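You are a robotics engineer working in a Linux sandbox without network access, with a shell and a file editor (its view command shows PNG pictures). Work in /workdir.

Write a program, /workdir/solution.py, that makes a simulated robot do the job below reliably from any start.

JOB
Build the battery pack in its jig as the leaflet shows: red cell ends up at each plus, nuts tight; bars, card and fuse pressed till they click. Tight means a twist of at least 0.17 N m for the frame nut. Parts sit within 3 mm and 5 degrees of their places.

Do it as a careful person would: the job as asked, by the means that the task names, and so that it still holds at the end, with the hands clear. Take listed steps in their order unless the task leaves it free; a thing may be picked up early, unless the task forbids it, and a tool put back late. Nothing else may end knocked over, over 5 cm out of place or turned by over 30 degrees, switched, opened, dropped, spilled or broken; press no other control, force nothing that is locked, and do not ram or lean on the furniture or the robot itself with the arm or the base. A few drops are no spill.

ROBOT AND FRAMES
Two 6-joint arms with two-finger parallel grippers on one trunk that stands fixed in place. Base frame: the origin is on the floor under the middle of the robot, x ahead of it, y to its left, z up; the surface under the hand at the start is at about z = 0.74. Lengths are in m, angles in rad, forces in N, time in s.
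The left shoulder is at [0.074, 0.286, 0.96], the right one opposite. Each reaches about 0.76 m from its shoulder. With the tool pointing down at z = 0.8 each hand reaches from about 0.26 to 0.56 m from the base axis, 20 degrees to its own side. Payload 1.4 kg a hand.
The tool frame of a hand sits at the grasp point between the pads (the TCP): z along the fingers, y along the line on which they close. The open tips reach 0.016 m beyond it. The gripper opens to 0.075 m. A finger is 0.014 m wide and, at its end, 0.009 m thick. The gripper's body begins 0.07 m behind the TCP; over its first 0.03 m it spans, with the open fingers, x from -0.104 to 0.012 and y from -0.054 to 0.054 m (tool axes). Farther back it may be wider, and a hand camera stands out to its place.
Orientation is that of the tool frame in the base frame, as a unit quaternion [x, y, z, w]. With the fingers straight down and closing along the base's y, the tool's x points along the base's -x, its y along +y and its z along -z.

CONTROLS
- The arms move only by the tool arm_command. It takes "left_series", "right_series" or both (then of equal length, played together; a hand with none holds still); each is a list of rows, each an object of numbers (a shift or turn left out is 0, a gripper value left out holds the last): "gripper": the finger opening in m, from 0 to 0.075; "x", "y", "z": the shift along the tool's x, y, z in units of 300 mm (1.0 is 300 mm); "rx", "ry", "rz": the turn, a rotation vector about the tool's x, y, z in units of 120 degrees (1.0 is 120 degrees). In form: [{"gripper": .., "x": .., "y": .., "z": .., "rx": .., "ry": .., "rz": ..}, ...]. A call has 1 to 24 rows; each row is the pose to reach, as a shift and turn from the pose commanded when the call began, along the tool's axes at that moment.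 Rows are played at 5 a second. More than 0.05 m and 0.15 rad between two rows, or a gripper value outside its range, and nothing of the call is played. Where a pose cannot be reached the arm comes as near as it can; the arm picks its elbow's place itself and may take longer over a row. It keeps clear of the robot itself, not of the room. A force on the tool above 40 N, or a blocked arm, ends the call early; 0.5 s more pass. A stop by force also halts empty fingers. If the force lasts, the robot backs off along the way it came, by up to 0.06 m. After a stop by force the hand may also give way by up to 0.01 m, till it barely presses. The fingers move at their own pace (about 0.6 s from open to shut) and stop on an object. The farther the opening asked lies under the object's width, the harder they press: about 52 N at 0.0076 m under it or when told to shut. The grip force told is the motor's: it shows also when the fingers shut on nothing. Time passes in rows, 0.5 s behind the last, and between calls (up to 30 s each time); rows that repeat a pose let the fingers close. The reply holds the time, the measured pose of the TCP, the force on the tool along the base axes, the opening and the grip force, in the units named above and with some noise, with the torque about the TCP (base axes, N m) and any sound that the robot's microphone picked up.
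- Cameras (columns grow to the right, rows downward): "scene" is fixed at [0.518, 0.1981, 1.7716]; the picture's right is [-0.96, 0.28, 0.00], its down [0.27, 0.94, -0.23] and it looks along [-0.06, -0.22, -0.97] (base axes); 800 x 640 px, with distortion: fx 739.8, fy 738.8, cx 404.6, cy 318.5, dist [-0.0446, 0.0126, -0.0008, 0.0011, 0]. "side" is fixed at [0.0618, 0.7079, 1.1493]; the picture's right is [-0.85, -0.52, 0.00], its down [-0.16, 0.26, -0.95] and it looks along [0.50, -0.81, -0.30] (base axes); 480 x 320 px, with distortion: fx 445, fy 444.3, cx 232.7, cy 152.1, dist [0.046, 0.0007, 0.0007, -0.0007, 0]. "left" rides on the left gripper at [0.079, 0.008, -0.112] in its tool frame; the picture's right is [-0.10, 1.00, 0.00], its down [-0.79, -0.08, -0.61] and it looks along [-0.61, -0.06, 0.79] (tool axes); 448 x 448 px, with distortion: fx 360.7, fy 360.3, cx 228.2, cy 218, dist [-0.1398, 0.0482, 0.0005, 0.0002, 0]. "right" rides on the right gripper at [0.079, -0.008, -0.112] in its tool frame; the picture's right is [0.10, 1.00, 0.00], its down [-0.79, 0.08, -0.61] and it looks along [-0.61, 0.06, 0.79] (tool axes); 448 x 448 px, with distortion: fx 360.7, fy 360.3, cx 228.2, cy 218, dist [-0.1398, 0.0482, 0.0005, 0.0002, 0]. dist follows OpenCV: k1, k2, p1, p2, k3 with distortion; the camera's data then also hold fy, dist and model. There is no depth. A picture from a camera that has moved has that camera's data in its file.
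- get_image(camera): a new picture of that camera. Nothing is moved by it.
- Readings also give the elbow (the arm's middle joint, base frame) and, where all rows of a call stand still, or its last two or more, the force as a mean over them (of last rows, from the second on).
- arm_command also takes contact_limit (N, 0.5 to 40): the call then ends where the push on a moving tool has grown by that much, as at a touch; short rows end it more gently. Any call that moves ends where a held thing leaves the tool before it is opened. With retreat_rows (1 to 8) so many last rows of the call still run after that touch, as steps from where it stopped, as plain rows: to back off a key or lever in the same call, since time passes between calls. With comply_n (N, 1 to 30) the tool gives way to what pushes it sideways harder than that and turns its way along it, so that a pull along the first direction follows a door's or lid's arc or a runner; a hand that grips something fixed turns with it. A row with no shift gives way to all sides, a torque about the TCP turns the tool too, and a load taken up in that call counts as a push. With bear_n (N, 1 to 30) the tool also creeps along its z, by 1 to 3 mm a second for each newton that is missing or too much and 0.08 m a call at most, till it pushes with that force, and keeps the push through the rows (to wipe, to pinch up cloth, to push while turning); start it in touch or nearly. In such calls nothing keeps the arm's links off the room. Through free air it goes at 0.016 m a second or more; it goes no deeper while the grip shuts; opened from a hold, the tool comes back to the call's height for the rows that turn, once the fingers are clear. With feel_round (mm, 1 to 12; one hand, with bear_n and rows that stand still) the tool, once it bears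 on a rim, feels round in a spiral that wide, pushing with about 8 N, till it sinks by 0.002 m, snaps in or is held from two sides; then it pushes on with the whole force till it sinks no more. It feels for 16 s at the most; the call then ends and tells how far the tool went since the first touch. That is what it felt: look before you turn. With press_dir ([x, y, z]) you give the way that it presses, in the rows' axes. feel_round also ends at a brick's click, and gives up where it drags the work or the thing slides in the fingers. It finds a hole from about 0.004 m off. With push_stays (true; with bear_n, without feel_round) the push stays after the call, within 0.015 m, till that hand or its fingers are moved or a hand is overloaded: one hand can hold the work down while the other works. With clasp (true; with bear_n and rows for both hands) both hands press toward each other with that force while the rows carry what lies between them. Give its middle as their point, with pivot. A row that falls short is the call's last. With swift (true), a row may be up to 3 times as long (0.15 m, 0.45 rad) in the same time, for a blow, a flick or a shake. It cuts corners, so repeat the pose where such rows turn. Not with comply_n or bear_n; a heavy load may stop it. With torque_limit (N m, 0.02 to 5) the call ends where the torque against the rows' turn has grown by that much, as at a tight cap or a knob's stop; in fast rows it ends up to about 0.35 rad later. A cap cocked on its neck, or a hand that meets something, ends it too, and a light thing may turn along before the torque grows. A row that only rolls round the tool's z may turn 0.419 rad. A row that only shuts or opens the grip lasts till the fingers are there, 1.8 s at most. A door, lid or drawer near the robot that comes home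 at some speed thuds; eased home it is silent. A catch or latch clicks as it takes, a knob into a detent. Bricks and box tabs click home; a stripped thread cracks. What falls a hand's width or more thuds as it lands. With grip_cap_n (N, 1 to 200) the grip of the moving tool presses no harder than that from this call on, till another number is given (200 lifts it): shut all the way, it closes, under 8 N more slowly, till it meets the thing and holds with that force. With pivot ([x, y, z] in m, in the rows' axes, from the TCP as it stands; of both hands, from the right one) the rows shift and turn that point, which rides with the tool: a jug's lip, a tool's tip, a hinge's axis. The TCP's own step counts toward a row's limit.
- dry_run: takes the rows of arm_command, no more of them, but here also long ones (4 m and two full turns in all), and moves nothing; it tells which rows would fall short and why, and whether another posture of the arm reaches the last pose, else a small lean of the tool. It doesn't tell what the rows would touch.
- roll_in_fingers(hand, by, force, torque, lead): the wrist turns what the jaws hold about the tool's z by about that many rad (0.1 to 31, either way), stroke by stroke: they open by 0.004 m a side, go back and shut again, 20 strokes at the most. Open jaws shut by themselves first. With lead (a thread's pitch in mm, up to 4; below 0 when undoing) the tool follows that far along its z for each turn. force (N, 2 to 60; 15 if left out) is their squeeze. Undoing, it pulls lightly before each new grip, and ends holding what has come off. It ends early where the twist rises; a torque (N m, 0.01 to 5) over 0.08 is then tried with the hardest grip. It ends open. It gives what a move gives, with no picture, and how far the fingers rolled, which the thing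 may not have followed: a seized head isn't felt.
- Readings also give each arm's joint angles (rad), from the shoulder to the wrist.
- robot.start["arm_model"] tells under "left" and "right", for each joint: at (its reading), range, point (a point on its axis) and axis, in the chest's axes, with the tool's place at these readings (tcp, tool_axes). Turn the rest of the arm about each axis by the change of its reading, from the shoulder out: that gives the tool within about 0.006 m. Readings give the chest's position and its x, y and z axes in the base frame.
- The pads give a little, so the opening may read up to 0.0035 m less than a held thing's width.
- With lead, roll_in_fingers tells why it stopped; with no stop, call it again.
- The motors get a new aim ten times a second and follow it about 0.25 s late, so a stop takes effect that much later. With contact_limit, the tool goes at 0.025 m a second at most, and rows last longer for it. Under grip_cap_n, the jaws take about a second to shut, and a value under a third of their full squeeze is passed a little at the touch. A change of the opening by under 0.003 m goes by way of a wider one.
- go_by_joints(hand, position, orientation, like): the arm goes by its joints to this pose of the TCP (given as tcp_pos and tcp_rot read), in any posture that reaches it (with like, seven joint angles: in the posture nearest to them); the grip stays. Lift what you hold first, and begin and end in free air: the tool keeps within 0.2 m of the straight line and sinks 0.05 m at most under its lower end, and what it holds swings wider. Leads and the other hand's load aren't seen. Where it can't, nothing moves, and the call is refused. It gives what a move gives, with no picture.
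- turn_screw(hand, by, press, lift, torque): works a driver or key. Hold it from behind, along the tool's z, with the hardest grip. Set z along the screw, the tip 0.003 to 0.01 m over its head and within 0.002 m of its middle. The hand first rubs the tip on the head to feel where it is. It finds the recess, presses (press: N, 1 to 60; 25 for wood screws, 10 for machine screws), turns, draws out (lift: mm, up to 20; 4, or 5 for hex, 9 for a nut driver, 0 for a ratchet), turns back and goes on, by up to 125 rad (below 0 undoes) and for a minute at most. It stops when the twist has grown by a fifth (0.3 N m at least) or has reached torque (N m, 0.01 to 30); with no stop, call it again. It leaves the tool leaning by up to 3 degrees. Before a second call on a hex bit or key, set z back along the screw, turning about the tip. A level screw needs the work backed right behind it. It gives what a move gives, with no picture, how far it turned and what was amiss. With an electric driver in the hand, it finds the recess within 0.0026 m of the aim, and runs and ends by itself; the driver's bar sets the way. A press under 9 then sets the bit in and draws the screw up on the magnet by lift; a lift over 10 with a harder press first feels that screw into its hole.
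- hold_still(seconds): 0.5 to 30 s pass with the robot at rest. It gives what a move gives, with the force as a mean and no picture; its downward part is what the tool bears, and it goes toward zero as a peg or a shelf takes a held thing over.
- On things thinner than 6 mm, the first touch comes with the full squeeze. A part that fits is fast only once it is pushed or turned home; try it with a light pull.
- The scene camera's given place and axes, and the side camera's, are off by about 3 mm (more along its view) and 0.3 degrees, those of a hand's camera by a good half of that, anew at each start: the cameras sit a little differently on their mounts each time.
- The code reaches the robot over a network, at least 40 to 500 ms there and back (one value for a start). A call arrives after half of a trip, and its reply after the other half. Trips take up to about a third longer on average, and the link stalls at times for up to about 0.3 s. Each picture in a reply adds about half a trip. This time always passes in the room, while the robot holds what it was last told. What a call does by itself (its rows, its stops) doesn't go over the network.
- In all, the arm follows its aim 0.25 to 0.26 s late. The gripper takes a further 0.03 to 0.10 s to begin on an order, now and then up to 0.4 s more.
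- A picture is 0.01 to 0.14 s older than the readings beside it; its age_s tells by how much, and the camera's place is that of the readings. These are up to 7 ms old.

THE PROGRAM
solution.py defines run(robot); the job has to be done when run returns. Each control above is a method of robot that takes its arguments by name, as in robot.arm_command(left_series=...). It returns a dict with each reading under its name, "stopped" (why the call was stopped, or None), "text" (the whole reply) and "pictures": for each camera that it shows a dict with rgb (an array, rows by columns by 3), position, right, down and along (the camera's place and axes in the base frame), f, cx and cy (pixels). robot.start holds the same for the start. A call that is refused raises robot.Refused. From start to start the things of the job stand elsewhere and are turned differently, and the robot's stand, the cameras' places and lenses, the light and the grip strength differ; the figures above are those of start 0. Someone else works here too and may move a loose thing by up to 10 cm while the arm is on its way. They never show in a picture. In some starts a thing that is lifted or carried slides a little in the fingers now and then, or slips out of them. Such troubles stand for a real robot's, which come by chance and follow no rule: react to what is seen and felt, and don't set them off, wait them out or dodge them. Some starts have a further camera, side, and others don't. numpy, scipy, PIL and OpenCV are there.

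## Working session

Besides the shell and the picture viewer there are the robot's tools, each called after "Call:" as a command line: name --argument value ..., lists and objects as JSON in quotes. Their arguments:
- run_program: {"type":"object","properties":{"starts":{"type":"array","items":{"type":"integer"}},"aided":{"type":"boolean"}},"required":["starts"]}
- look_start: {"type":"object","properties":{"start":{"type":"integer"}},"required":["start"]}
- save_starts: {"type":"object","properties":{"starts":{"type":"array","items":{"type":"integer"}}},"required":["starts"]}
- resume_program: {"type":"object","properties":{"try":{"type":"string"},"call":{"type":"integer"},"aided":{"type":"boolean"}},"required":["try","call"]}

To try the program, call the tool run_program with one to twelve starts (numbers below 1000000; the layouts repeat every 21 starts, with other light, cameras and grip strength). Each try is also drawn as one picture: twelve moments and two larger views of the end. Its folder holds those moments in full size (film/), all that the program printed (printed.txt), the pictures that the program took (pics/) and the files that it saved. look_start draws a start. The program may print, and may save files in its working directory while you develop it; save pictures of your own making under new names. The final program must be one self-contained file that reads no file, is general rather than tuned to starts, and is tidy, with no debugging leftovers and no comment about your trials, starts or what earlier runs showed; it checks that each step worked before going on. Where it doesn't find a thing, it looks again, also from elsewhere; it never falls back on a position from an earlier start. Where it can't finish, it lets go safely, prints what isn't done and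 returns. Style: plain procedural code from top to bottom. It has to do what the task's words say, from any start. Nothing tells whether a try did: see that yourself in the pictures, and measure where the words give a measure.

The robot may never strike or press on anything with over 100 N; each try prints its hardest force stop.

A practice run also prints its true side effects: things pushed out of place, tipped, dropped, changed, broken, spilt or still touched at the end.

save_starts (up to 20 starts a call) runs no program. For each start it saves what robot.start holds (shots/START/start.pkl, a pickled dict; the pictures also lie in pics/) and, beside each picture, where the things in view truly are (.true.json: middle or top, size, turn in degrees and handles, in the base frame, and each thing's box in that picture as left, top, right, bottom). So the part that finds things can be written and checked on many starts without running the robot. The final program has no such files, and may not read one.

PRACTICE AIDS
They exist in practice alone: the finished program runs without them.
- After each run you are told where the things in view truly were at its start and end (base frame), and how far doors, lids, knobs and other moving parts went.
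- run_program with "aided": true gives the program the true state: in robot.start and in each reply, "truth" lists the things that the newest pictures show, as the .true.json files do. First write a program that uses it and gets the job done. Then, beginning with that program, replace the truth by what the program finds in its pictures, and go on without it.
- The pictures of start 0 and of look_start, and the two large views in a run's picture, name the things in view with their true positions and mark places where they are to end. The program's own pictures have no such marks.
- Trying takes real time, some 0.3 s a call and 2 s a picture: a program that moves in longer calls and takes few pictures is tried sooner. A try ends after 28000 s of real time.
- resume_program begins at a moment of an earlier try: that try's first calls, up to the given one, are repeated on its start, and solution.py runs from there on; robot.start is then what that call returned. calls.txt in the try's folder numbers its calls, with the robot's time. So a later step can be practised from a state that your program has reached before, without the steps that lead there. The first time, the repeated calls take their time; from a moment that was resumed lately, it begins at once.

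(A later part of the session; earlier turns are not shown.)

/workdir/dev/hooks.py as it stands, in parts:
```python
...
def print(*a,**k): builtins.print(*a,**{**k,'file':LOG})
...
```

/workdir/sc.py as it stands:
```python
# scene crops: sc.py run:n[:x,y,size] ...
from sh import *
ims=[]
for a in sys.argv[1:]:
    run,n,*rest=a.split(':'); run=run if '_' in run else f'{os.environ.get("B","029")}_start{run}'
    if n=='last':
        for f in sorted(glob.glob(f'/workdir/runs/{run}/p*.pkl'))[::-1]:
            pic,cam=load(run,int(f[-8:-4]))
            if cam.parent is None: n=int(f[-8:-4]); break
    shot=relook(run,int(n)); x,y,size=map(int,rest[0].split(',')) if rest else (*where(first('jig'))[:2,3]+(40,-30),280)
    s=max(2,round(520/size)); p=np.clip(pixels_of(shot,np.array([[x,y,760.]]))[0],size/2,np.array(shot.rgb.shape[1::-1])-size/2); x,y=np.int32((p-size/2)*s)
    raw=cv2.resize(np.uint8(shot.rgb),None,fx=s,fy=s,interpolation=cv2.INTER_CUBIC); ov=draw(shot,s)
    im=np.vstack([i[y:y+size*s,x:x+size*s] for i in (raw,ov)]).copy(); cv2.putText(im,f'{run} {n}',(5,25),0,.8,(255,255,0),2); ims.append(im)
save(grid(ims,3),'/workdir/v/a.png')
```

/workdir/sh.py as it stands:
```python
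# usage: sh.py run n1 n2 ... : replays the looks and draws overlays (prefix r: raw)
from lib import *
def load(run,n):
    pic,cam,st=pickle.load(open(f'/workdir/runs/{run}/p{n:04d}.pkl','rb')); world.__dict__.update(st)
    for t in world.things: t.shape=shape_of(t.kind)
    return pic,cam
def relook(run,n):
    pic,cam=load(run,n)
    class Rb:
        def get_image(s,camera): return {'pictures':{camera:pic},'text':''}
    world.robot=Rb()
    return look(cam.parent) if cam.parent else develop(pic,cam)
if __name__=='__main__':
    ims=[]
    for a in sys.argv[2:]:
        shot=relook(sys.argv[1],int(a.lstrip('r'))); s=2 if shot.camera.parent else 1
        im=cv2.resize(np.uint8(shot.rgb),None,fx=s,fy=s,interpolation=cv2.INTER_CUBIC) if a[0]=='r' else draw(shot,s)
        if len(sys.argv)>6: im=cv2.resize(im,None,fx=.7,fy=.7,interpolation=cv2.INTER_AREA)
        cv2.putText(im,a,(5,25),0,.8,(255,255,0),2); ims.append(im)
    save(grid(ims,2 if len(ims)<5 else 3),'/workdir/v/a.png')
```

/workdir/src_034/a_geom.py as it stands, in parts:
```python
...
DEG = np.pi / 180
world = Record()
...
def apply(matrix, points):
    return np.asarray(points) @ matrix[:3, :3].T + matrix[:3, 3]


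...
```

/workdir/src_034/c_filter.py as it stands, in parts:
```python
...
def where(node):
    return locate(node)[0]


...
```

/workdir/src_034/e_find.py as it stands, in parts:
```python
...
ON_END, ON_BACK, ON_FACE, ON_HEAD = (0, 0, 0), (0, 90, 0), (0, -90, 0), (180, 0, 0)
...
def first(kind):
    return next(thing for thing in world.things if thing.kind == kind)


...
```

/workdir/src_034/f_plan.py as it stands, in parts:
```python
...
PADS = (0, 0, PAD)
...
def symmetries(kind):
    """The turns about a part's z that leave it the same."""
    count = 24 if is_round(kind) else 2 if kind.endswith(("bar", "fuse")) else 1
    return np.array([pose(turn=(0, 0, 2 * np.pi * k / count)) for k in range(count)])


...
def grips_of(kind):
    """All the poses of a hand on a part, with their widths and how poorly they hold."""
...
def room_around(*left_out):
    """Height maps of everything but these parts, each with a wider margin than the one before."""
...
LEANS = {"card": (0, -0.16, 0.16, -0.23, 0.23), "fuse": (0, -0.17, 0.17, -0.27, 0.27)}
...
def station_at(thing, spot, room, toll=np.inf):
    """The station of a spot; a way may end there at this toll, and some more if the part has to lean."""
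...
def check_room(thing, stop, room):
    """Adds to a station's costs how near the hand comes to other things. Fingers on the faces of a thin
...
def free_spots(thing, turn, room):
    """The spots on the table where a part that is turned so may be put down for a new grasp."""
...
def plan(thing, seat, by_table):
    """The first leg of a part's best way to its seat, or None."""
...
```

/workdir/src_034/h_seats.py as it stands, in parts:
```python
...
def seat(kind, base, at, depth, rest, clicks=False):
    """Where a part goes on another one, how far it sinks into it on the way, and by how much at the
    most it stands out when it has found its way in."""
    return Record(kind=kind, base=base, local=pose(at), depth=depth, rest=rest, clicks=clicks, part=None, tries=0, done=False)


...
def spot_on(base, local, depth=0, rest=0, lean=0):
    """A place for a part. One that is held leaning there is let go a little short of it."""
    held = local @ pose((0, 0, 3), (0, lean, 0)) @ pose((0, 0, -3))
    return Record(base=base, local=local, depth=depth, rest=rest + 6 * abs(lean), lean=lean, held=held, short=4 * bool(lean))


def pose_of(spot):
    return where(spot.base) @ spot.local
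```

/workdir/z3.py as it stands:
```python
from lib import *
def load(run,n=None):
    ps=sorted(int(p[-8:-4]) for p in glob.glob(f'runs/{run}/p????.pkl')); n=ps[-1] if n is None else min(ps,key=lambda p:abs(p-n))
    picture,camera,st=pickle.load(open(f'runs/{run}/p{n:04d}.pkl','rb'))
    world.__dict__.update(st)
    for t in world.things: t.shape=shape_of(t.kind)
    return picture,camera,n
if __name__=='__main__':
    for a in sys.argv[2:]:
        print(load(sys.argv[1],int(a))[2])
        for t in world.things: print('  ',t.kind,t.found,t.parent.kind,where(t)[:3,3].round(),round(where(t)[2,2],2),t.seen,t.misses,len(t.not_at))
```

```bash
cd /workdir && ls runs/034_start332 | grep -v "^p0" ; head -12 runs/034_start332/calls.txt | cut -c1-200; ls runs/034_start332/pics | head -4; cat src/g_move.py lib.py; sed -n '/^def rough_search/,$p' src/d_vision.py
```

```text
calls.txt
film
film.png
log.txt
pics
printed.txt
solution.py
1 4.3 s arm_command
2 6.8 s arm_command
3 7.2 s get_image
4 40.8 s arm_command
5 41.2 s get_image
6 45.4 s arm_command
7 45.8 s get_image
8 51.6 s arm_command
9 52.0 s get_image
10 56.2 s arm_command
11 60.2 s arm_command
12 60.6 s get_image
000_left.json
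000_left.png
000_right.json
000_right.png

# ---------------------------------------------------------------- moving

ROW_UNITS = np.repeat([300, 120 * DEG], 3)
STIFFNESS = 1000 * np.array([400, 400, 400, 20, 18, 9])  # of the joints, in N mm a rad


def call(control, **arguments):
    """Calls the robot, and keeps count of the catches that have been heard to take and not to let go."""
    reply = getattr(world.robot, control)(**arguments)
    heard = reply["text"].partition("heard:")[2].split("\n")[0]
    world.clicks += heard.count("snap") + heard.count("click") - heard.count("pop")
    return reply


def command(**arguments):
    """Moves the arms and takes in their readings."""
    reply = call("arm_command", **arguments)
    for arm in world.arms:
        note_pose(arm, read_pose(reply, arm.name))
        arm.gap = 1000 * reply[arm.name + "_finger_gap"]
        arm.force, arm.moment = np.array(reply[arm.name + "_wrist_force"]), 1000 * np.array(reply[arm.name + "_moment"])
    return reply


def rows_for(origin, readings):
    """The rows that lead through these poses; the turn may grow beyond half a circle."""
    steps = np.array([offset(origin, reading) for reading in readings])
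    for before, turn in zip(steps[:, 3:], steps[1:, 3:]):
        if length(turn - before) > np.pi:
            turn *= 1 - 2 * np.pi / length(turn)
    return [dict(zip(("x", "y", "z", "rx", "ry", "rz"), map(float, step / ROW_UNITS))) for step in steps]


def play(arm, readings, gap=None, told=None, **options):
    """Moves a hand through poses that are given as the robot reads them. A hand under load is not
    where it was last told to be."""
    origins = [arm.read if told is None else told, *readings]
    for start in range(0, len(readings), 24):
        rows = rows_for(origins[start], readings[start:start + 24])
        if gap is not None:
            rows[0]["gripper"] = float(np.clip(gap, 0, 75)) / 1000
        reply = command(**{arm.name + "_series": rows}, **options)
        if reply["stopped"] or "out of reach" in reply["text"]:
            break
    return reply


def between(start, end, step=35.0, turn=0.12):
    """Poses in a straight line after start and up to end."""
    motion = offset(start, end)
    count = int(max(length(motion[:3]) / step, length(motion[3:]) / turn)) + 1
    return [moved(start, motion * (k + 1) / count) for k in range(count)]


def go(arm, target, step=35.0, **options):
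    """Moves a hand straight to where it truly is at the target."""
    goal = reading_for(arm, target)
    return play(arm, between(arm.read, goal, step) + [goal], **options)


def has_hold(arm):
    return arm.gap > max(arm.held.width - 5, 1)


def check_hold(arm):
    if arm.held and not has_hold(arm):
        raise Trouble(f"the {arm.held.kind} slipped out of the fingers")


def check_move(arm, reply):
    check_hold(arm)
    if reply["stopped"]:
        raise Trouble(f"the {arm.name} arm was stopped: {reply['stopped']}")


def servo(arm, target, within, turn=0.012, tries=4):
    """Corrects a hand till its grasp point, or the foot of what it holds, is at the target.
    The joints stick a little, so the wrist is left alone once it is near enough."""
    point = arm.held.local[:3, 3] if arm.held else np.zeros(3)
    for _ in range(tries):
        shift = apply(target, point) - apply(where(arm), point)
        if length(shift) > 80:
            break
        if length(offset(where(arm), target)[3:]) > turn or length(shift) > 6:
            goal = reading_for(arm, target)
        elif length(shift * (1, 1, 0.6)) > within:
            joints = joints_for(arm, arm.read)
            motions = motions_at(arm, joints)[:, :3]
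            joints[:3] += np.linalg.solve(motions[:3] + np.cross(motions[3:].T, apply(arm.read, point)).T, shift)
            goal = tool_at(arm, joints)
        else:
            break
        check_move(arm, play(arm, between(arm.read, goal, 10) + [goal]))
        if length(arm.force) > 12:
            break
    if length(apply(target, point) - apply(where(arm), point)) > within + 4 or length(arm.force) > 12:
        raise Trouble(f"the {arm.name} hand is held up")


def spaced(arm, joints, step, turn):
    """Read poses along a path of joint angles, as far apart as a row may be."""
    poses = tool_at(arm, joints)
    motions = np.array([offset(a, b) for a, b in zip(poses, poses[1:])])
    rows = np.r_[0, np.cumsum(np.maximum(length(motions[:, :3]) / step, length(motions[:, 3:]) / turn))]
    shares = np.linspace(0, 1, int(rows[-1]) + 3)[1:]
    marks = rows[-1] * np.minimum(shares * 1.1, 0.5 + shares / 2)
    return tool_at(arm, np.transpose([np.interp(marks, rows, angle) for angle in joints.T]))


def park_pose(arm):
    return pointing_down((200, arm.side * 520, 980), arm.side * 50 * DEG)


def path_depth(arm, joints, room):
    """How deep the hand and its load come into the room that other things need."""
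    reads = tool_at(arm, joints)
    tools = np.array([locate_hand(arm, read)[0] for read in reads])
    points = hand_points(tools, np.full(len(tools), max(arm.gap, 30)))
    if arm.held:
        # A long load may tip in the fingers.
        load = np.array([apply(tool @ arm.held.local, arm.held.shape.edges[::3, :3]) for tool in tools])
        load[..., 2] -= 0.25 * np.maximum(length((load - tools[:, None, :3, 3])[..., :2]) - 30, 0)
        points = np.hstack([points, load])
    body = min(*body_room(reads[[0, -1]]), 180) - body_room(reads).min()
    return max((room[map_cells(points)] + table_level() - points[..., 2]).max(), body - 3)


def route(arm, target):
    """Joint angles that lead up, over everything and down to the target, by the lowest clear way."""
    start, room = where(arm), room_around()[-1]
    ends = [joints_for(arm, arm.read), joints_to_reach(arm, target)]
    drawn_in = joints_for(arm, pointing_down((330, arm.side * 300, 940)))
    shares, ways = np.linspace(0, 1, 41)[:, None], []
    for lift, pull in sorted(lattice(np.arange(0, 141, 20), (0, 0.3, 0.6, 1)), key=lambda way: way @ (1, 150)):
        level = min(start[2, 3], target[2, 3]) + lift
        up, down = (joints_to_reach(arm, np.array([raised(end, share * max(0, level - end[2, 3])) for share in shares[::4, 0]]))
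                    for end in (start, target))
        over = up[-1] + shares * (down[-1] - up[-1])
        over[:, 1:5] += pull * np.sin(np.pi * shares) * (drawn_in - over)[:, 1:5]
        up, over, down = (np.clip(part, *(arm.limits + [[0.02], [-0.02]])) for part in (up, over, down))
        ways.append((path_depth(arm, over, room), np.vstack([ends[0], up[1:-1], over, down[-2:0:-1], ends[1]])))
        if ways[-1][0] <= 0:
            break
    return min(ways, key=lambda way: way[0])[1]


def sweep(arm, joints):
    check_move(arm, play(arm, spaced(arm, joints, *((28, 0.11) if arm.held else (40, 0.125)))))


def park(arm):
    if length(where(arm)[:3, 3] - park_pose(arm)[:3, 3]) > 100:
        sweep(arm, route(arm, park_pose(arm)))


def set_fingers(arm, gap):
    play(arm, [arm.read] * 3, gap)


def travel(arm, target, gap=None):
    """Takes a hand to a pose in free air, with the other one out of the way, and sets its fingers there."""
    for other in world.arms:
        if other is not arm:
            park(other)
    for _ in range(3):
        sweep(arm, route(arm, target))
        if length(offset(where(arm), target)[:3]) < 35:
            break
    else:
        raise Trouble(f"the {arm.name} hand does not get there")
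    if gap is not None and abs(gap - arm.gap) > 1:
        set_fingers(arm, gap)


def lower(arm, depth):
    """Sinks a hand slowly till it touches, or by this much. Friction in the joints can pass for a
    touch, so it tries on till the hand sinks no more."""
    floor = where(arm)[2, 3] - depth
    for attempt in range(10):
        height = where(arm)[2, 3]
        goal = reading_for(arm, raised(where(arm), floor - height))
        reply = play(arm, between(arm.read, goal, 1.3), contact_limit=7 if attempt and arm.force[2] < 1.5 else 5)
        check_hold(arm)
        if where(arm)[2, 3] < floor + 1.5 or attempt and height - where(arm)[2, 3] < 0.7 or not reply["stopped"]:
            break


def ease_off(arm):
    """Takes back the push that a hand keeps up. The load on its soft joints tells where it is told to be."""
    for _ in range(4):
        if length(arm.force) > 4:
            joints = joints_for(arm, arm.read)
            torques = np.r_[arm.force, arm.moment + np.cross(arm.read[:3, 3], arm.force)] @ motions_at(arm, joints)
            told = tool_at(arm, joints - 0.6 * torques / STIFFNESS)
            play(arm, between(told, arm.read, 10, 0.06) + [arm.read], told=told)


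def bear_down(arm, force, shifts=np.zeros((10, 3)), **options):
    """Presses straight down with this force while the hand goes through these shifts, and eases off."""
    down = [-float(part) for part in where(arm)[2, :3]]
    play(arm, [pose(shift) @ arm.read for shift in shifts], bear_n=force, press_dir=down, **options)
    ease_off(arm)
    unsettle(arm)
    loosen(first("holder"), 2 * IN_PLAY)
    check_hold(arm)
import pickle,time,sys,os,glob
def source(parts):
    return ''.join(open(f'/workdir/src/{p}.py').read() for p in parts)
PARTS=['a_geom','col']+sorted(os.path.basename(p)[:-3] for p in glob.glob('/workdir/src/[b-y]_*.py'))
for p in PARTS: exec(compile(open(f'/workdir/src/{p}.py').read(),p+'.py','exec'))
from PIL import Image
np.set_printoptions(linewidth=200,suppress=True,precision=2)
def save(a,p): Image.fromarray(a).save(p)
def grid(ims,n):
    h=max(i.shape[0] for i in ims); w=max(i.shape[1] for i in ims)
    out=np.zeros((h*((len(ims)+n-1)//n),w*n,3),np.uint8)
    for k,i in enumerate(ims): out[(k//n)*h:(k//n)*h+i.shape[0],(k%n)*w:(k%n)*w+i.shape[1]]=i
    return out
def getviews(run):
    L,s=pickle.load(open(f'/workdir/runs/{run}/log.pkl','rb')); V=[]
    for l in L:
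        if 'pic' in l[2]:
            c=dict(l[2]['pic']); c['name']=l[1]['camera']; c['state']=l[2]['state']; V.append(c)
    return V,s
def logged(c):
    for a in world.arms:
        note_pose(a,camera_pose(c)@np.linalg.inv(a.mount) if a.name==c['name'] else read_pose(c['state'],a.name)); a.gap=1000*c['state'][a.name+'_finger_gap']
    return develop(c,world.scene if c['name']=='scene' else [a for a in world.arms if a.name==c['name']][0].camera)
def draw(shot,s=2,extra=()):
    im=cv2.resize(np.uint8(shot.rgb),None,fx=s,fy=s,interpolation=cv2.INTER_CUBIC)
    cs,_=cv2.findContours(cv2.resize(shot.mask,None,fx=s,fy=s),cv2.RETR_LIST,cv2.CHAIN_APPROX_NONE); cv2.drawContours(im,cs,-1,(0,255,255),1)
    pl=placed(known())+list(extra)
    if pl:
        sg=in_sight(shot,where(shot.camera),pl,pl)
        for p in pixels_of(shot,sg.edges[:,:3]): cv2.circle(im,tuple(np.round(((p+.5)*s-.5)*16).astype(int)),9,(255,0,255),-1,cv2.LINE_AA,4)
    return im
def logrun(k): return getviews(f'008_start{k}' if k<12 else f'009_start{k}')
def rough_search(shot, view, sight, prior):
    """The motion within the prior that best lays the model over the picture's edges and colours."""
    pixels, slopes, normals, size = edge_flow(shot, view, sight.edges[::len(sight.edges) // 250 + 1])
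    doubled = np.float32(np.c_[normals[:, 0] ** 2 - normals[:, 1] ** 2, 2 * normals.prod(1)] * size[:, None] / size.sum())
    every = len(sight.probes) // 80 + 1
    spots, spot_slopes = flow(shot, view, sight.probes[::every])
    colours = sight.colours[::every]
    root = np.linalg.cholesky(prior)
    _, widths, modes = np.linalg.svd((slopes @ root).reshape(-1, 6) / np.sqrt(len(pixels)), full_matrices=False)
    modes, best, reach = root @ modes.T / widths, np.zeros(6), 3 * widths
    while reach[0] > 1.6:
        step = 1.5
        while np.prod(2 * (reach // step) + 1) > 5000:
            step *= 1.15
        tries = best + lattice(*[np.arange(-n, n + 1) * step for n in reach // step])
        motions = np.float32(tries @ modes.T)
        moved_pixels = (motions @ np.float32(slopes).reshape(-1, 6).T).reshape(len(tries), -1, 2) + np.float32(pixels)
        score = sample(blur(shot.field, 0.5 * step), moved_pixels).reshape(len(tries), -1) @ doubled.ravel()
        score *= max(1, step / 2.5)
        for colour in set(colours):
            moved_spots = spots[colours == colour] + np.einsum("nij,tj->tni", spot_slopes[colours == colour], motions)
            score += 0.5 * sample(colour_map(shot, colour), moved_spots).sum(1) / len(spots)
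        best = tries[np.argmax(score - 0.006 * ((tries / widths) ** 2).sum(1))]
        reach = np.minimum(reach, step if step > 1.5 else 0)
    return modes @ best


def nearest_edges(shot, pixels, normals, reach):
    """How far along its normal each sample finds an edge in the picture, and how clear that is (0 to 1)."""
    steps = np.arange(-reach - 0.5, reach + 0.6, 0.5)
    line = pixels[:, None] + normals[:, None] * steps[:, None]
    aside = (normals[:, ::-1] * (1, -1))[:, None]
    gx, gy = (sum(sample(image, line + k * aside) for k in (-1, 0, 1)) / 3 for image in shot.gradients)
    nx, ny = normals.T[:, :, None, None]
    across, along = length(gx * nx + gy * ny), length(gx * ny - gy * nx)
    faint = 0.02 * sample(shot.rgb, line).mean((1, 2))[:, None] + 2
    inner = across[:, 1:-1]
    peak = (inner >= across[:, :-2]) & (inner > across[:, 2:]) & (inner > faint) & (inner > 1.5 * along[:, 1:-1])
    merit = peak * np.sqrt(np.minimum(inner, 30)) * np.exp(-(steps[1:-1] / reach) ** 2)
    best = merit.argmax(1) + 1
    a, b, c = (across[np.arange(len(pixels)), best + k] for k in (-1, 0, 1))
    clarity = (merit.max(1) > 0) * np.minimum(0.4 * b / faint[:, 0], 1)
    return steps[best] + 0.25 * (a - c) / np.minimum(a - 2 * b + c, -1e-6), clarity


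def fine_search(shot, view, edges, prior, motion):
    """Draws the model's edges onto the picture's: the motion, its information and the share that fits."""
    stiffness = np.linalg.inv(prior)
    for reach in (3, 2.5, 2):
        pixels, slopes, normals, size = edge_flow(shot, moved(view, motion), edges)
        misses, found = nearest_edges(shot, pixels, normals, reach)
        rows, worth, step = np.einsum("ni,nij->nj", normals, slopes), np.minimum(size, 6) / 3, np.zeros(6)
        for _ in range(4):
            weights = worth * found / (1 + ((misses - rows @ step) * 2.5 / reach) ** 2) ** 2
            weight = rows.T @ (rows * weights[:, None])
            step = np.linalg.solve(weight + stiffness, rows.T @ (weights * misses) - stiffness @ motion)
        motion = motion + step
    return motion, weight, np.average(found * (np.abs(misses - rows @ step) < 1), weights=worth)


def colour_match(shot, view, sight):
    """From 0 to 1: how well the colours agree, away from the blurred edges. The worst colour counts most."""
    spots, outline = project(shot, apply(view, sight.probes)), project(shot, apply(view, sight.edges[:, :3]))
    clear = np.minimum(length(spots[:, None] - outline).min(1) / 2.5, 1) ** 2 + 1e-6
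    matches, weights = [0.5], [0.5]
    for colour in set(sight.colours):
        own = sight.colours == colour
        likeness = sample(colour_map(shot, colour), spots[None, own])[0]
        matches.append(np.average(np.r_[likeness, 0.5], weights=np.r_[clear[own], 0.5]))
        weights.append(min(clear[own].sum(), 12))
    return 1 / np.average(1 / (np.array(matches) + 0.2), weights=weights) - 0.2


def fit(shot, subjects, blockers, prior):
    """Fits (shape, pose) pairs to a picture as one body. The motion is given in the first one's frame."""
    into = np.linalg.inv(subjects[0][1])
    subjects, blockers = ([(shape, into @ place) for shape, place in pairs] for pairs in (subjects, blockers))
    camera = into @ where(shot.camera)
    view = np.linalg.inv(camera)
    sight = in_sight(shot, camera, subjects, subjects + blockers)
    if len(sight.edges) < 15:
        return None
    motion = rough_search(shot, view, sight, prior)
    sight = in_sight(shot, np.linalg.inv(moved(view, motion)), subjects, subjects + blockers)
    if len(sight.edges) < 15:
        return None
    motion, weight, support = fine_search(shot, view, sight.edges, prior, motion)
    colour = colour_match(shot, moved(view, motion), sight)
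    return Record(motion=motion, weight=weight, support=support, colour=colour, share=sight.share,
                  quality=support + 0.6 * colour)


def relative_slope(node, camera):
    """How a node moves against the camera, in its own axes, with the filter's states."""
    place, slope = locate(node)
    return np.linalg.inv(adjoint(place)) @ (slope - locate(camera)[1])


def known(*left_out):
    return [thing for thing in world.things if thing.found and not any(thing is other for other in left_out)]


def placed(things):
    return [(thing.shape, where(thing)) for thing in things]
```

```bash
cd /workdir && for r in 332 353 344 365 329 331 317 315 319 318 347; do echo == $r; grep -E "TROUBLE|DRAG|FETCH|EXCEP|PICK.*fuse|THUMB (fuse|card)|in\?.*fuse" runs/034_start$r/log.txt | cut -c1-150 | uniq | head -22; done
```

```text
== 332
FETCH frame 0.12 0
TROUBLE the frame slipped out of the fingers
DRAG False yellow bar right [573.5 -251.3 739.7] shift [0.4 -68.0 0.0] z [ 0.34  0.   -0.94] x [-0.94 -0.01 -0.34]
FETCH yellow bar 0.12 0
THUMB card right z [ 0.  0. -1.] x [-0. -1. -0.]
PICK w28 to node lean 0.00 fuse right at[340.2 -227.7 744.2] cost 19.3 pitch 0/0 pad[-5.2 0.0 22.0]
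PICK w28 to holder lean 0.00 fuse right at[330.5 -190.1 744.1] cost 10.7 pitch -25/65 pad[-7.6 0.0 26.0]
      in? False fuse out 10.8 [0.5 0.5 10.7][0.2 -1.3 -0.5]
      in? True fuse out 6.2 [0.6 0.2 6.0][0.3 -1.2 -1.0]
== 353
FETCH frame 0.12 0
DRAG False yellow bar right [582.3 -282.6 735.6] shift [0.6 -68.0 0.0] z [ 0.34  0.   -0.94] x [-0.94 -0.01 -0.34]
FETCH yellow bar 0.12 0
TROUBLE the red bar is not where it was
PICK w28 to node lean 0.00 fuse right at[348.7 -258.9 739.8] cost 19.2 pitch 0/0 pad[-5.2 0.0 22.0]
PICK w28 to holder lean 0.00 fuse right at[321.3 -264.1 739.8] cost 9.4 pitch -25/65 pad[-7.6 0.0 26.0]
      in? False fuse out 11.1 [-0.9 1.9 10.9][0.6 -0.4 0.1]
      in? False fuse out 11.2 [-2.1 3.4 11.0][0.7 -0.7 0.2]
      in? True fuse out 5.8 [1.2 0.0 5.7][0.1 -0.9 -0.0]
== 344
TROUBLE the right hand is held up
TROUBLE the red bar has tipped in the fingers
THUMB card right z [-0.  0. -1.] x [-0. -1. -0.]
PICK w28 to card rack lean -0.17 fuse right at[386.2 -274.4 739.4] cost 34.1 pitch -25/65 pad[7.6 -0.0 22.0]
      in? True fuse out 6.4 [1.5 -0.0 5.9][0.1 8.9 0.3]
PICK w9 to holder lean -0.17 fuse right at[450.1 -410.5 741.3] cost 48.5 pitch 10/10 pad[0.0 0.0 29.0]
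      in? True fuse out 6.9 [0.0 -0.4 6.0][0.8 -11.6 -0.0]
      in? True fuse out 4.0 [-0.5 0.6 3.9][0.2 -0.1 0.2]
THUMB fuse right z [-0.  0. -1.] x [-0. -1. -0.]
== 365
TROUBLE the right hand is held up
THUMB card right z [ 0.  0. -1.] x [-0. -1. -0.]
PICK w28 to card rack lean -0.17 fuse right at[389.5 -295.6 744.5] cost 34.1 pitch -25/65 pad[7.6 -0.0 22.0]
      in? True fuse out 6.9 [1.6 -1.1 6.3][-0.3 8.9 0.2]
PICK w9 to holder lean -0.17 fuse right at[453.4 -432.0 746.2] cost 48.6 pitch 5/5 pad[0.0 0.0 29.0]
      in? True fuse out 6.3 [-0.0 -0.2 5.6][0.2 -11.1 -0.0]
      in? True fuse out 4.2 [-0.4 0.7 4.1][0.1 -0.5 0.2]
THUMB fuse left z [-0. -0. -1.] x [-0.  1. -0.]
== 329
THUMB card right z [-0.  0. -1.] x [ 0.17 -0.98 -0.  ]
PICK w28 to node lean 0.00 fuse right at[559.8 -269.2 743.6] cost 50.3 pitch 10/10 pad[-7.6 0.0 26.0]
PICK w28 to card rack lean 0.17 fuse right at[370.6 -389.2 743.5] cost 33.8 pitch -25/65 pad[-7.6 0.0 22.0]
      in? True fuse out 6.6 [1.5 -1.6 6.0][-0.3 9.2 0.3]
PICK w9 to holder lean 0.17 fuse right at[453.3 -427.3 745.3] cost 51.4 pitch 10/10 pad[0.0 0.0 26.0]
      in? True fuse out 7.6 [-0.1 0.2 7.0][-0.3 -9.9 0.1]
      in? True fuse out 6.0 [-1.0 1.0 5.7][-0.2 -2.4 1.1]
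THUMB fuse left z [ 0. -0. -1.] x [-0.  1. -0.]
== 331
TROUBLE the blue bar has tipped in the fingers
TROUBLE the blue bar slipped out of the fingers
THUMB card left z [ 0. -0. -1.] x [-0.  1. -0.]
PICK w28 to node lean 0.00 fuse left at[463.1 64.3 748.4] cost 22.1 pitch 10/10 pad[5.2 0.0 26.0]
PICK w28 to holder lean 0.00 fuse right at[330.4 -129.0 748.5] cost 10.6 pitch -25/65 pad[7.6 -0.0 22.0]
      in? True fuse out 6.6 [-1.1 0.4 6.4][0.6 -0.9 -0.5]
== 317
PICK w28 to node lean 0.00 fuse right at[441.4 -208.9 741.4] cost 21.9 pitch 10/10 pad[5.2 0.0 22.0]
PICK w28 to holder lean 0.00 fuse left at[394.8 -96.4 741.5] cost 11.8 pitch -25/65 pad[7.6 -0.0 26.0]
      in? True fuse out 6.9 [0.5 -0.8 6.9][0.0 -0.6 -0.1]
== 315
DRAG True frame left [635.5 97.0 738.0] shift [-128.0 0.1 0.0] z [ 0.6  -0.22 -0.77] x [-0.72  0.26 -0.64]
DRAG True frame left [611.0 94.5 738.1] shift [-128.0 1.0 0.0] z [ 0.47 -0.17 -0.87] x [-0.81  0.3  -0.5 ]
THUMB card right z [-0.  0. -1.] x [-0. -1. -0.]
PICK w28 to node lean 0.00 fuse right at[457.8 -253.6 742.6] cost 16.9 pitch 0/0 pad[-5.2 0.0 22.0]
PICK w28 to holder lean 0.00 fuse right at[360.2 -305.4 742.6] cost 7.6 pitch -25/65 pad[-7.6 0.0 26.0]
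      in? False fuse out 12.0 [3.5 2.8 11.5][1.5 -2.1 -0.9]
      in? False fuse out 11.0 [0.3 -0.6 10.7][0.7 -1.3 -0.7]
      in? False fuse out 11.2 [-0.3 0.4 11.1][0.3 -0.1 -0.1]
      in? False fuse out 11.2 [-1.2 1.4 11.1][-0.0 -0.7 -0.6]
      in? False fuse out 11.4 [0.1 -0.7 11.2][0.5 -1.2 -0.7]
      in? False fuse out 11.9 [1.2 2.1 11.4][1.4 -2.2 -1.3]
      in? True fuse out 6.8 [2.3 0.1 6.7][-0.4 -0.4 -0.3]
== 319
DRAG True frame left [600.7 145.9 740.0] shift [-129.1 -12.0 0.0] z [ 0.47 -0.17 -0.87] x [-0.81  0.3  -0.5 ]
PICK w28 to node lean 0.00 fuse right at[616.0 -292.2 744.1] cost 20.1 pitch 40/40 pad[-7.6 0.0 22.0]
PICK w28 to holder lean 0.00 fuse left at[314.9 148.9 744.1] cost 8.4 pitch -25/65 pad[-7.6 0.0 26.0]
      in? True fuse out 6.3 [-1.1 -0.2 6.1][0.4 -0.6 -0.1]
== 318
TROUBLE the plus cell does not go into its place
FETCH fuse 0 0.3
TROUBLE the fingers missed the fuse
TROUBLE no fuse is to be seen
== 347
FETCH frame 0.12 0
THUMB card right z [-0.  0. -1.] x [-0. -1. -0.]
TROUBLE the card is not fast in its place
THUMB card left z [-0. -0. -1.] x [-0.  1. -0.]
PICK w28 to node lean 0.00 fuse right at[410.0 -341.1 744.4] cost 33.1 pitch 15/15 pad[-7.6 0.0 22.0]
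PICK w28 to holder lean 0.27 fuse right at[376.8 -295.0 744.4] cost 23.6 pitch -10/80 pad[-5.2 0.0 26.0]
      in? True fuse out 10.0 [-0.2 0.3 9.1][0.6 14.6 -0.6]
      in? False fuse out 9.9 [-2.0 0.3 9.1][0.6 14.9 -0.4]
PICK w28 to holder lean 0.17 fuse right at[352.4 37.3 767.6] cost 24.4 pitch 60/75 pad[-3.0 0.0 26.0]
TROUBLE the fuse holds against a pull
      in? False fuse out 11.6 [-3.1 1.1 10.7][0.8 14.8 0.3]
PICK w28 to holder lean 0.17 fuse right at[351.4 38.3 769.3] cost 36.1 pitch 60/75 pad[-3.0 0.0 26.0]
TROUBLE the fingers missed the fuse
      in? False fuse out 16.6 [-6.8 1.1 16.0][0.4 91.3 -0.1]
TROUBLE the fuse cannot be reached
      in? False fuse out -13.6 [-13.8 -632.8 -14.9][-67.9 70.0 67.7]
TROUBLE the fuse cannot be reached
      in? False fuse out 16.2 [-6.8 0.2 15.7][-0.2 90.1 0.5]
TROUBLE the fuse cannot be reached
      in? False fuse out -13.6 [-14.1 -632.2 -14.9][-67.7 70.1 67.6]
TROUBLE the fuse cannot be reached
TROUBLE no fuse is to be seen
```

```bash
cd /workdir && export OMP_NUM_THREADS=1 && cat > a1.py <<'E'
from z3 import *
import lib
pit=lambda M:round(np.arctan2(-M[2,0],-M[2,2])/DEG)
run,n=sys.argv[1],int(sys.argv[2])
pic,cam,n=load(run,n); t=first('fuse'); seat=world.seats[-1]
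print(n,where(t)[:3,3],where(first('holder'))[:3,3])
t.grips,room=grips_of('fuse'),room_around(t)
for lean in LEANS['fuse']:
    st=check_room(t,station_at(t,spot_on(first('holder'),seat.local,seat.depth,seat.rest,lean),room,0),room)
    for a in (0,1):
        c=st.costs[a]+t.grips.costs; idx=np.argsort(c.ravel())[:4]
        print(lean,st.toll,a,[(round(float(c.ravel()[i]),1),pit(st.place@symmetries('fuse')[i//c.shape[1]]@t.grips.tools[i%c.shape[1]]),apply(t.grips.tools[i%c.shape[1]],PADS)[[0,2]].round(1).tolist()) for i in idx if np.isfinite(c.ravel()[i])])
t0=time.time(); p=plan(t,seat,True); print(p.cost,p.arm.name,pit(where(t)@p.grip),pose_of(p.spot)[:3,3],len(free_spots(t,ON_BACK,room)),time.time()-t0)
E
python a1.py 034_start347 639; python a1.py 034_start319 690; B=034 python sc.py 347:639:400,-50,600
```

```text
639 [ 410.   -341.05  744.36] [372.31 -13.37 751.44]
0 0 0 [(11.7, 65, [5.2, 22.0]), (12.2, 65, [5.2, 26.0])]
0 0 1 [(7.6, 65, [3.0, 22.0]), (8.1, 65, [3.0, 26.0]), (9.5, 55, [0.0, 22.0]), (10.0, 55, [0.0, 26.0])]
-0.17 7.335000000000001 0 [(9.4, 35, [-5.2, 22.0]), (12.7, 65, [7.6, 22.0]), (13.4, 65, [7.6, 26.0]), (41.1, 5, [0.0, 29.0])]
-0.17 7.335000000000001 1 [(8.6, 65, [5.2, 22.0]), (8.6, 65, [5.2, 26.0]), (8.8, 35, [-5.2, 22.0]), (9.5, 35, [-5.2, 26.0])]
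0.17 7.335000000000001 0 [(11.1, 65, [0.0, 26.0])]
0.17 7.335000000000001 1 [(6.6, 65, [0.0, 22.0]), (8.1, 65, [-3.0, 26.0]), (8.2, 60, [-3.0, 26.0]), (10.2, 65, [0.0, 26.0])]
-0.27 13.935 0 [(8.9, 35, [-3.0, 22.0]), (9.3, 30, [-5.2, 26.0]), (40.0, 5, [0.0, 26.0]), (40.4, 10, [0.0, 29.0])]
-0.27 13.935 1 [(8.3, 35, [-3.0, 22.0]), (8.5, 30, [-5.2, 26.0]), (8.9, 40, [0.0, 26.0]), (9.1, 35, [-3.0, 26.0])]
0.27 13.935 0 [(10.2, 64, [0.0, 22.0])]
0.27 13.935 1 [(7.8, 64, [-3.0, 22.0]), (8.0, 64, [-3.0, 26.0]), (8.6, 64, [-5.2, 26.0]), (9.2, 64, [0.0, 22.0])]
33.116615 right 15 [ 376.04 -294.78  744.36] 594 4.814201593399048
687 [ 615.54 -292.24  744.14] [375.98 -28.54 750.98]
0 0 0 [(3.5, 60, [0.0, 22.0]), (3.9, 65, [0.0, 26.0]), (4.0, 60, [0.0, 26.0]), (4.1, 65, [0.0, 22.0])]
0 0 1 [(21.6, -30, [0.0, 26.0]), (21.8, -30, [0.0, 22.0]), (21.9, -35, [0.0, 26.0]), (22.3, -40, [0.0, 26.0])]
-0.17 7.335000000000001 0 [(2.7, 55, [0.0, 26.0]), (2.8, 60, [0.0, 22.0]), (2.9, 55, [0.0, 22.0]), (3.0, 50, [0.0, 26.0])]
-0.17 7.335000000000001 1 [(20.9, -30, [0.0, 22.0]), (21.3, -35, [0.0, 22.0]), (21.4, -30, [0.0, 26.0]), (21.6, -25, [3.0, 22.0])]
0.17 7.335000000000001 0 [(4.1, 65, [0.0, 22.0]), (4.3, 65, [-3.0, 22.0]), (4.4, 60, [-5.2, 22.0]), (4.4, 60, [-3.0, 22.0])]
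0.17 7.335000000000001 1 [(22.1, -30, [3.0, 22.0]), (22.3, -35, [0.0, 22.0]), (22.3, -35, [3.0, 22.0]), (22.6, -30, [5.2, 22.0])]
-0.27 13.935 0 [(2.5, 55, [0.0, 22.0]), (2.6, 40, [-3.0, 22.0]), (2.7, 50, [0.0, 22.0]), (2.8, 45, [0.0, 26.0])]
-0.27 13.935 1 [(20.8, -25, [0.0, 22.0]), (20.8, -30, [0.0, 22.0]), (21.2, -25, [0.0, 26.0]), (21.4, -30, [0.0, 26.0])]
0.27 13.935 0 [(4.9, 64, [-5.2, 22.0]), (4.9, 64, [-3.0, 22.0]), (5.0, 59, [-5.2, 22.0]), (5.0, 59, [-7.6, 22.0])]
0.27 13.935 1 [(22.9, -34, [5.2, 22.0]), (23.1, -34, [3.0, 22.0]), (23.3, -39, [5.2, 22.0]), (23.3, -29, [7.6, 22.0])]
19.781794 right 40 [312.35 146.75 744.13] 594 2.6278891563415527
```

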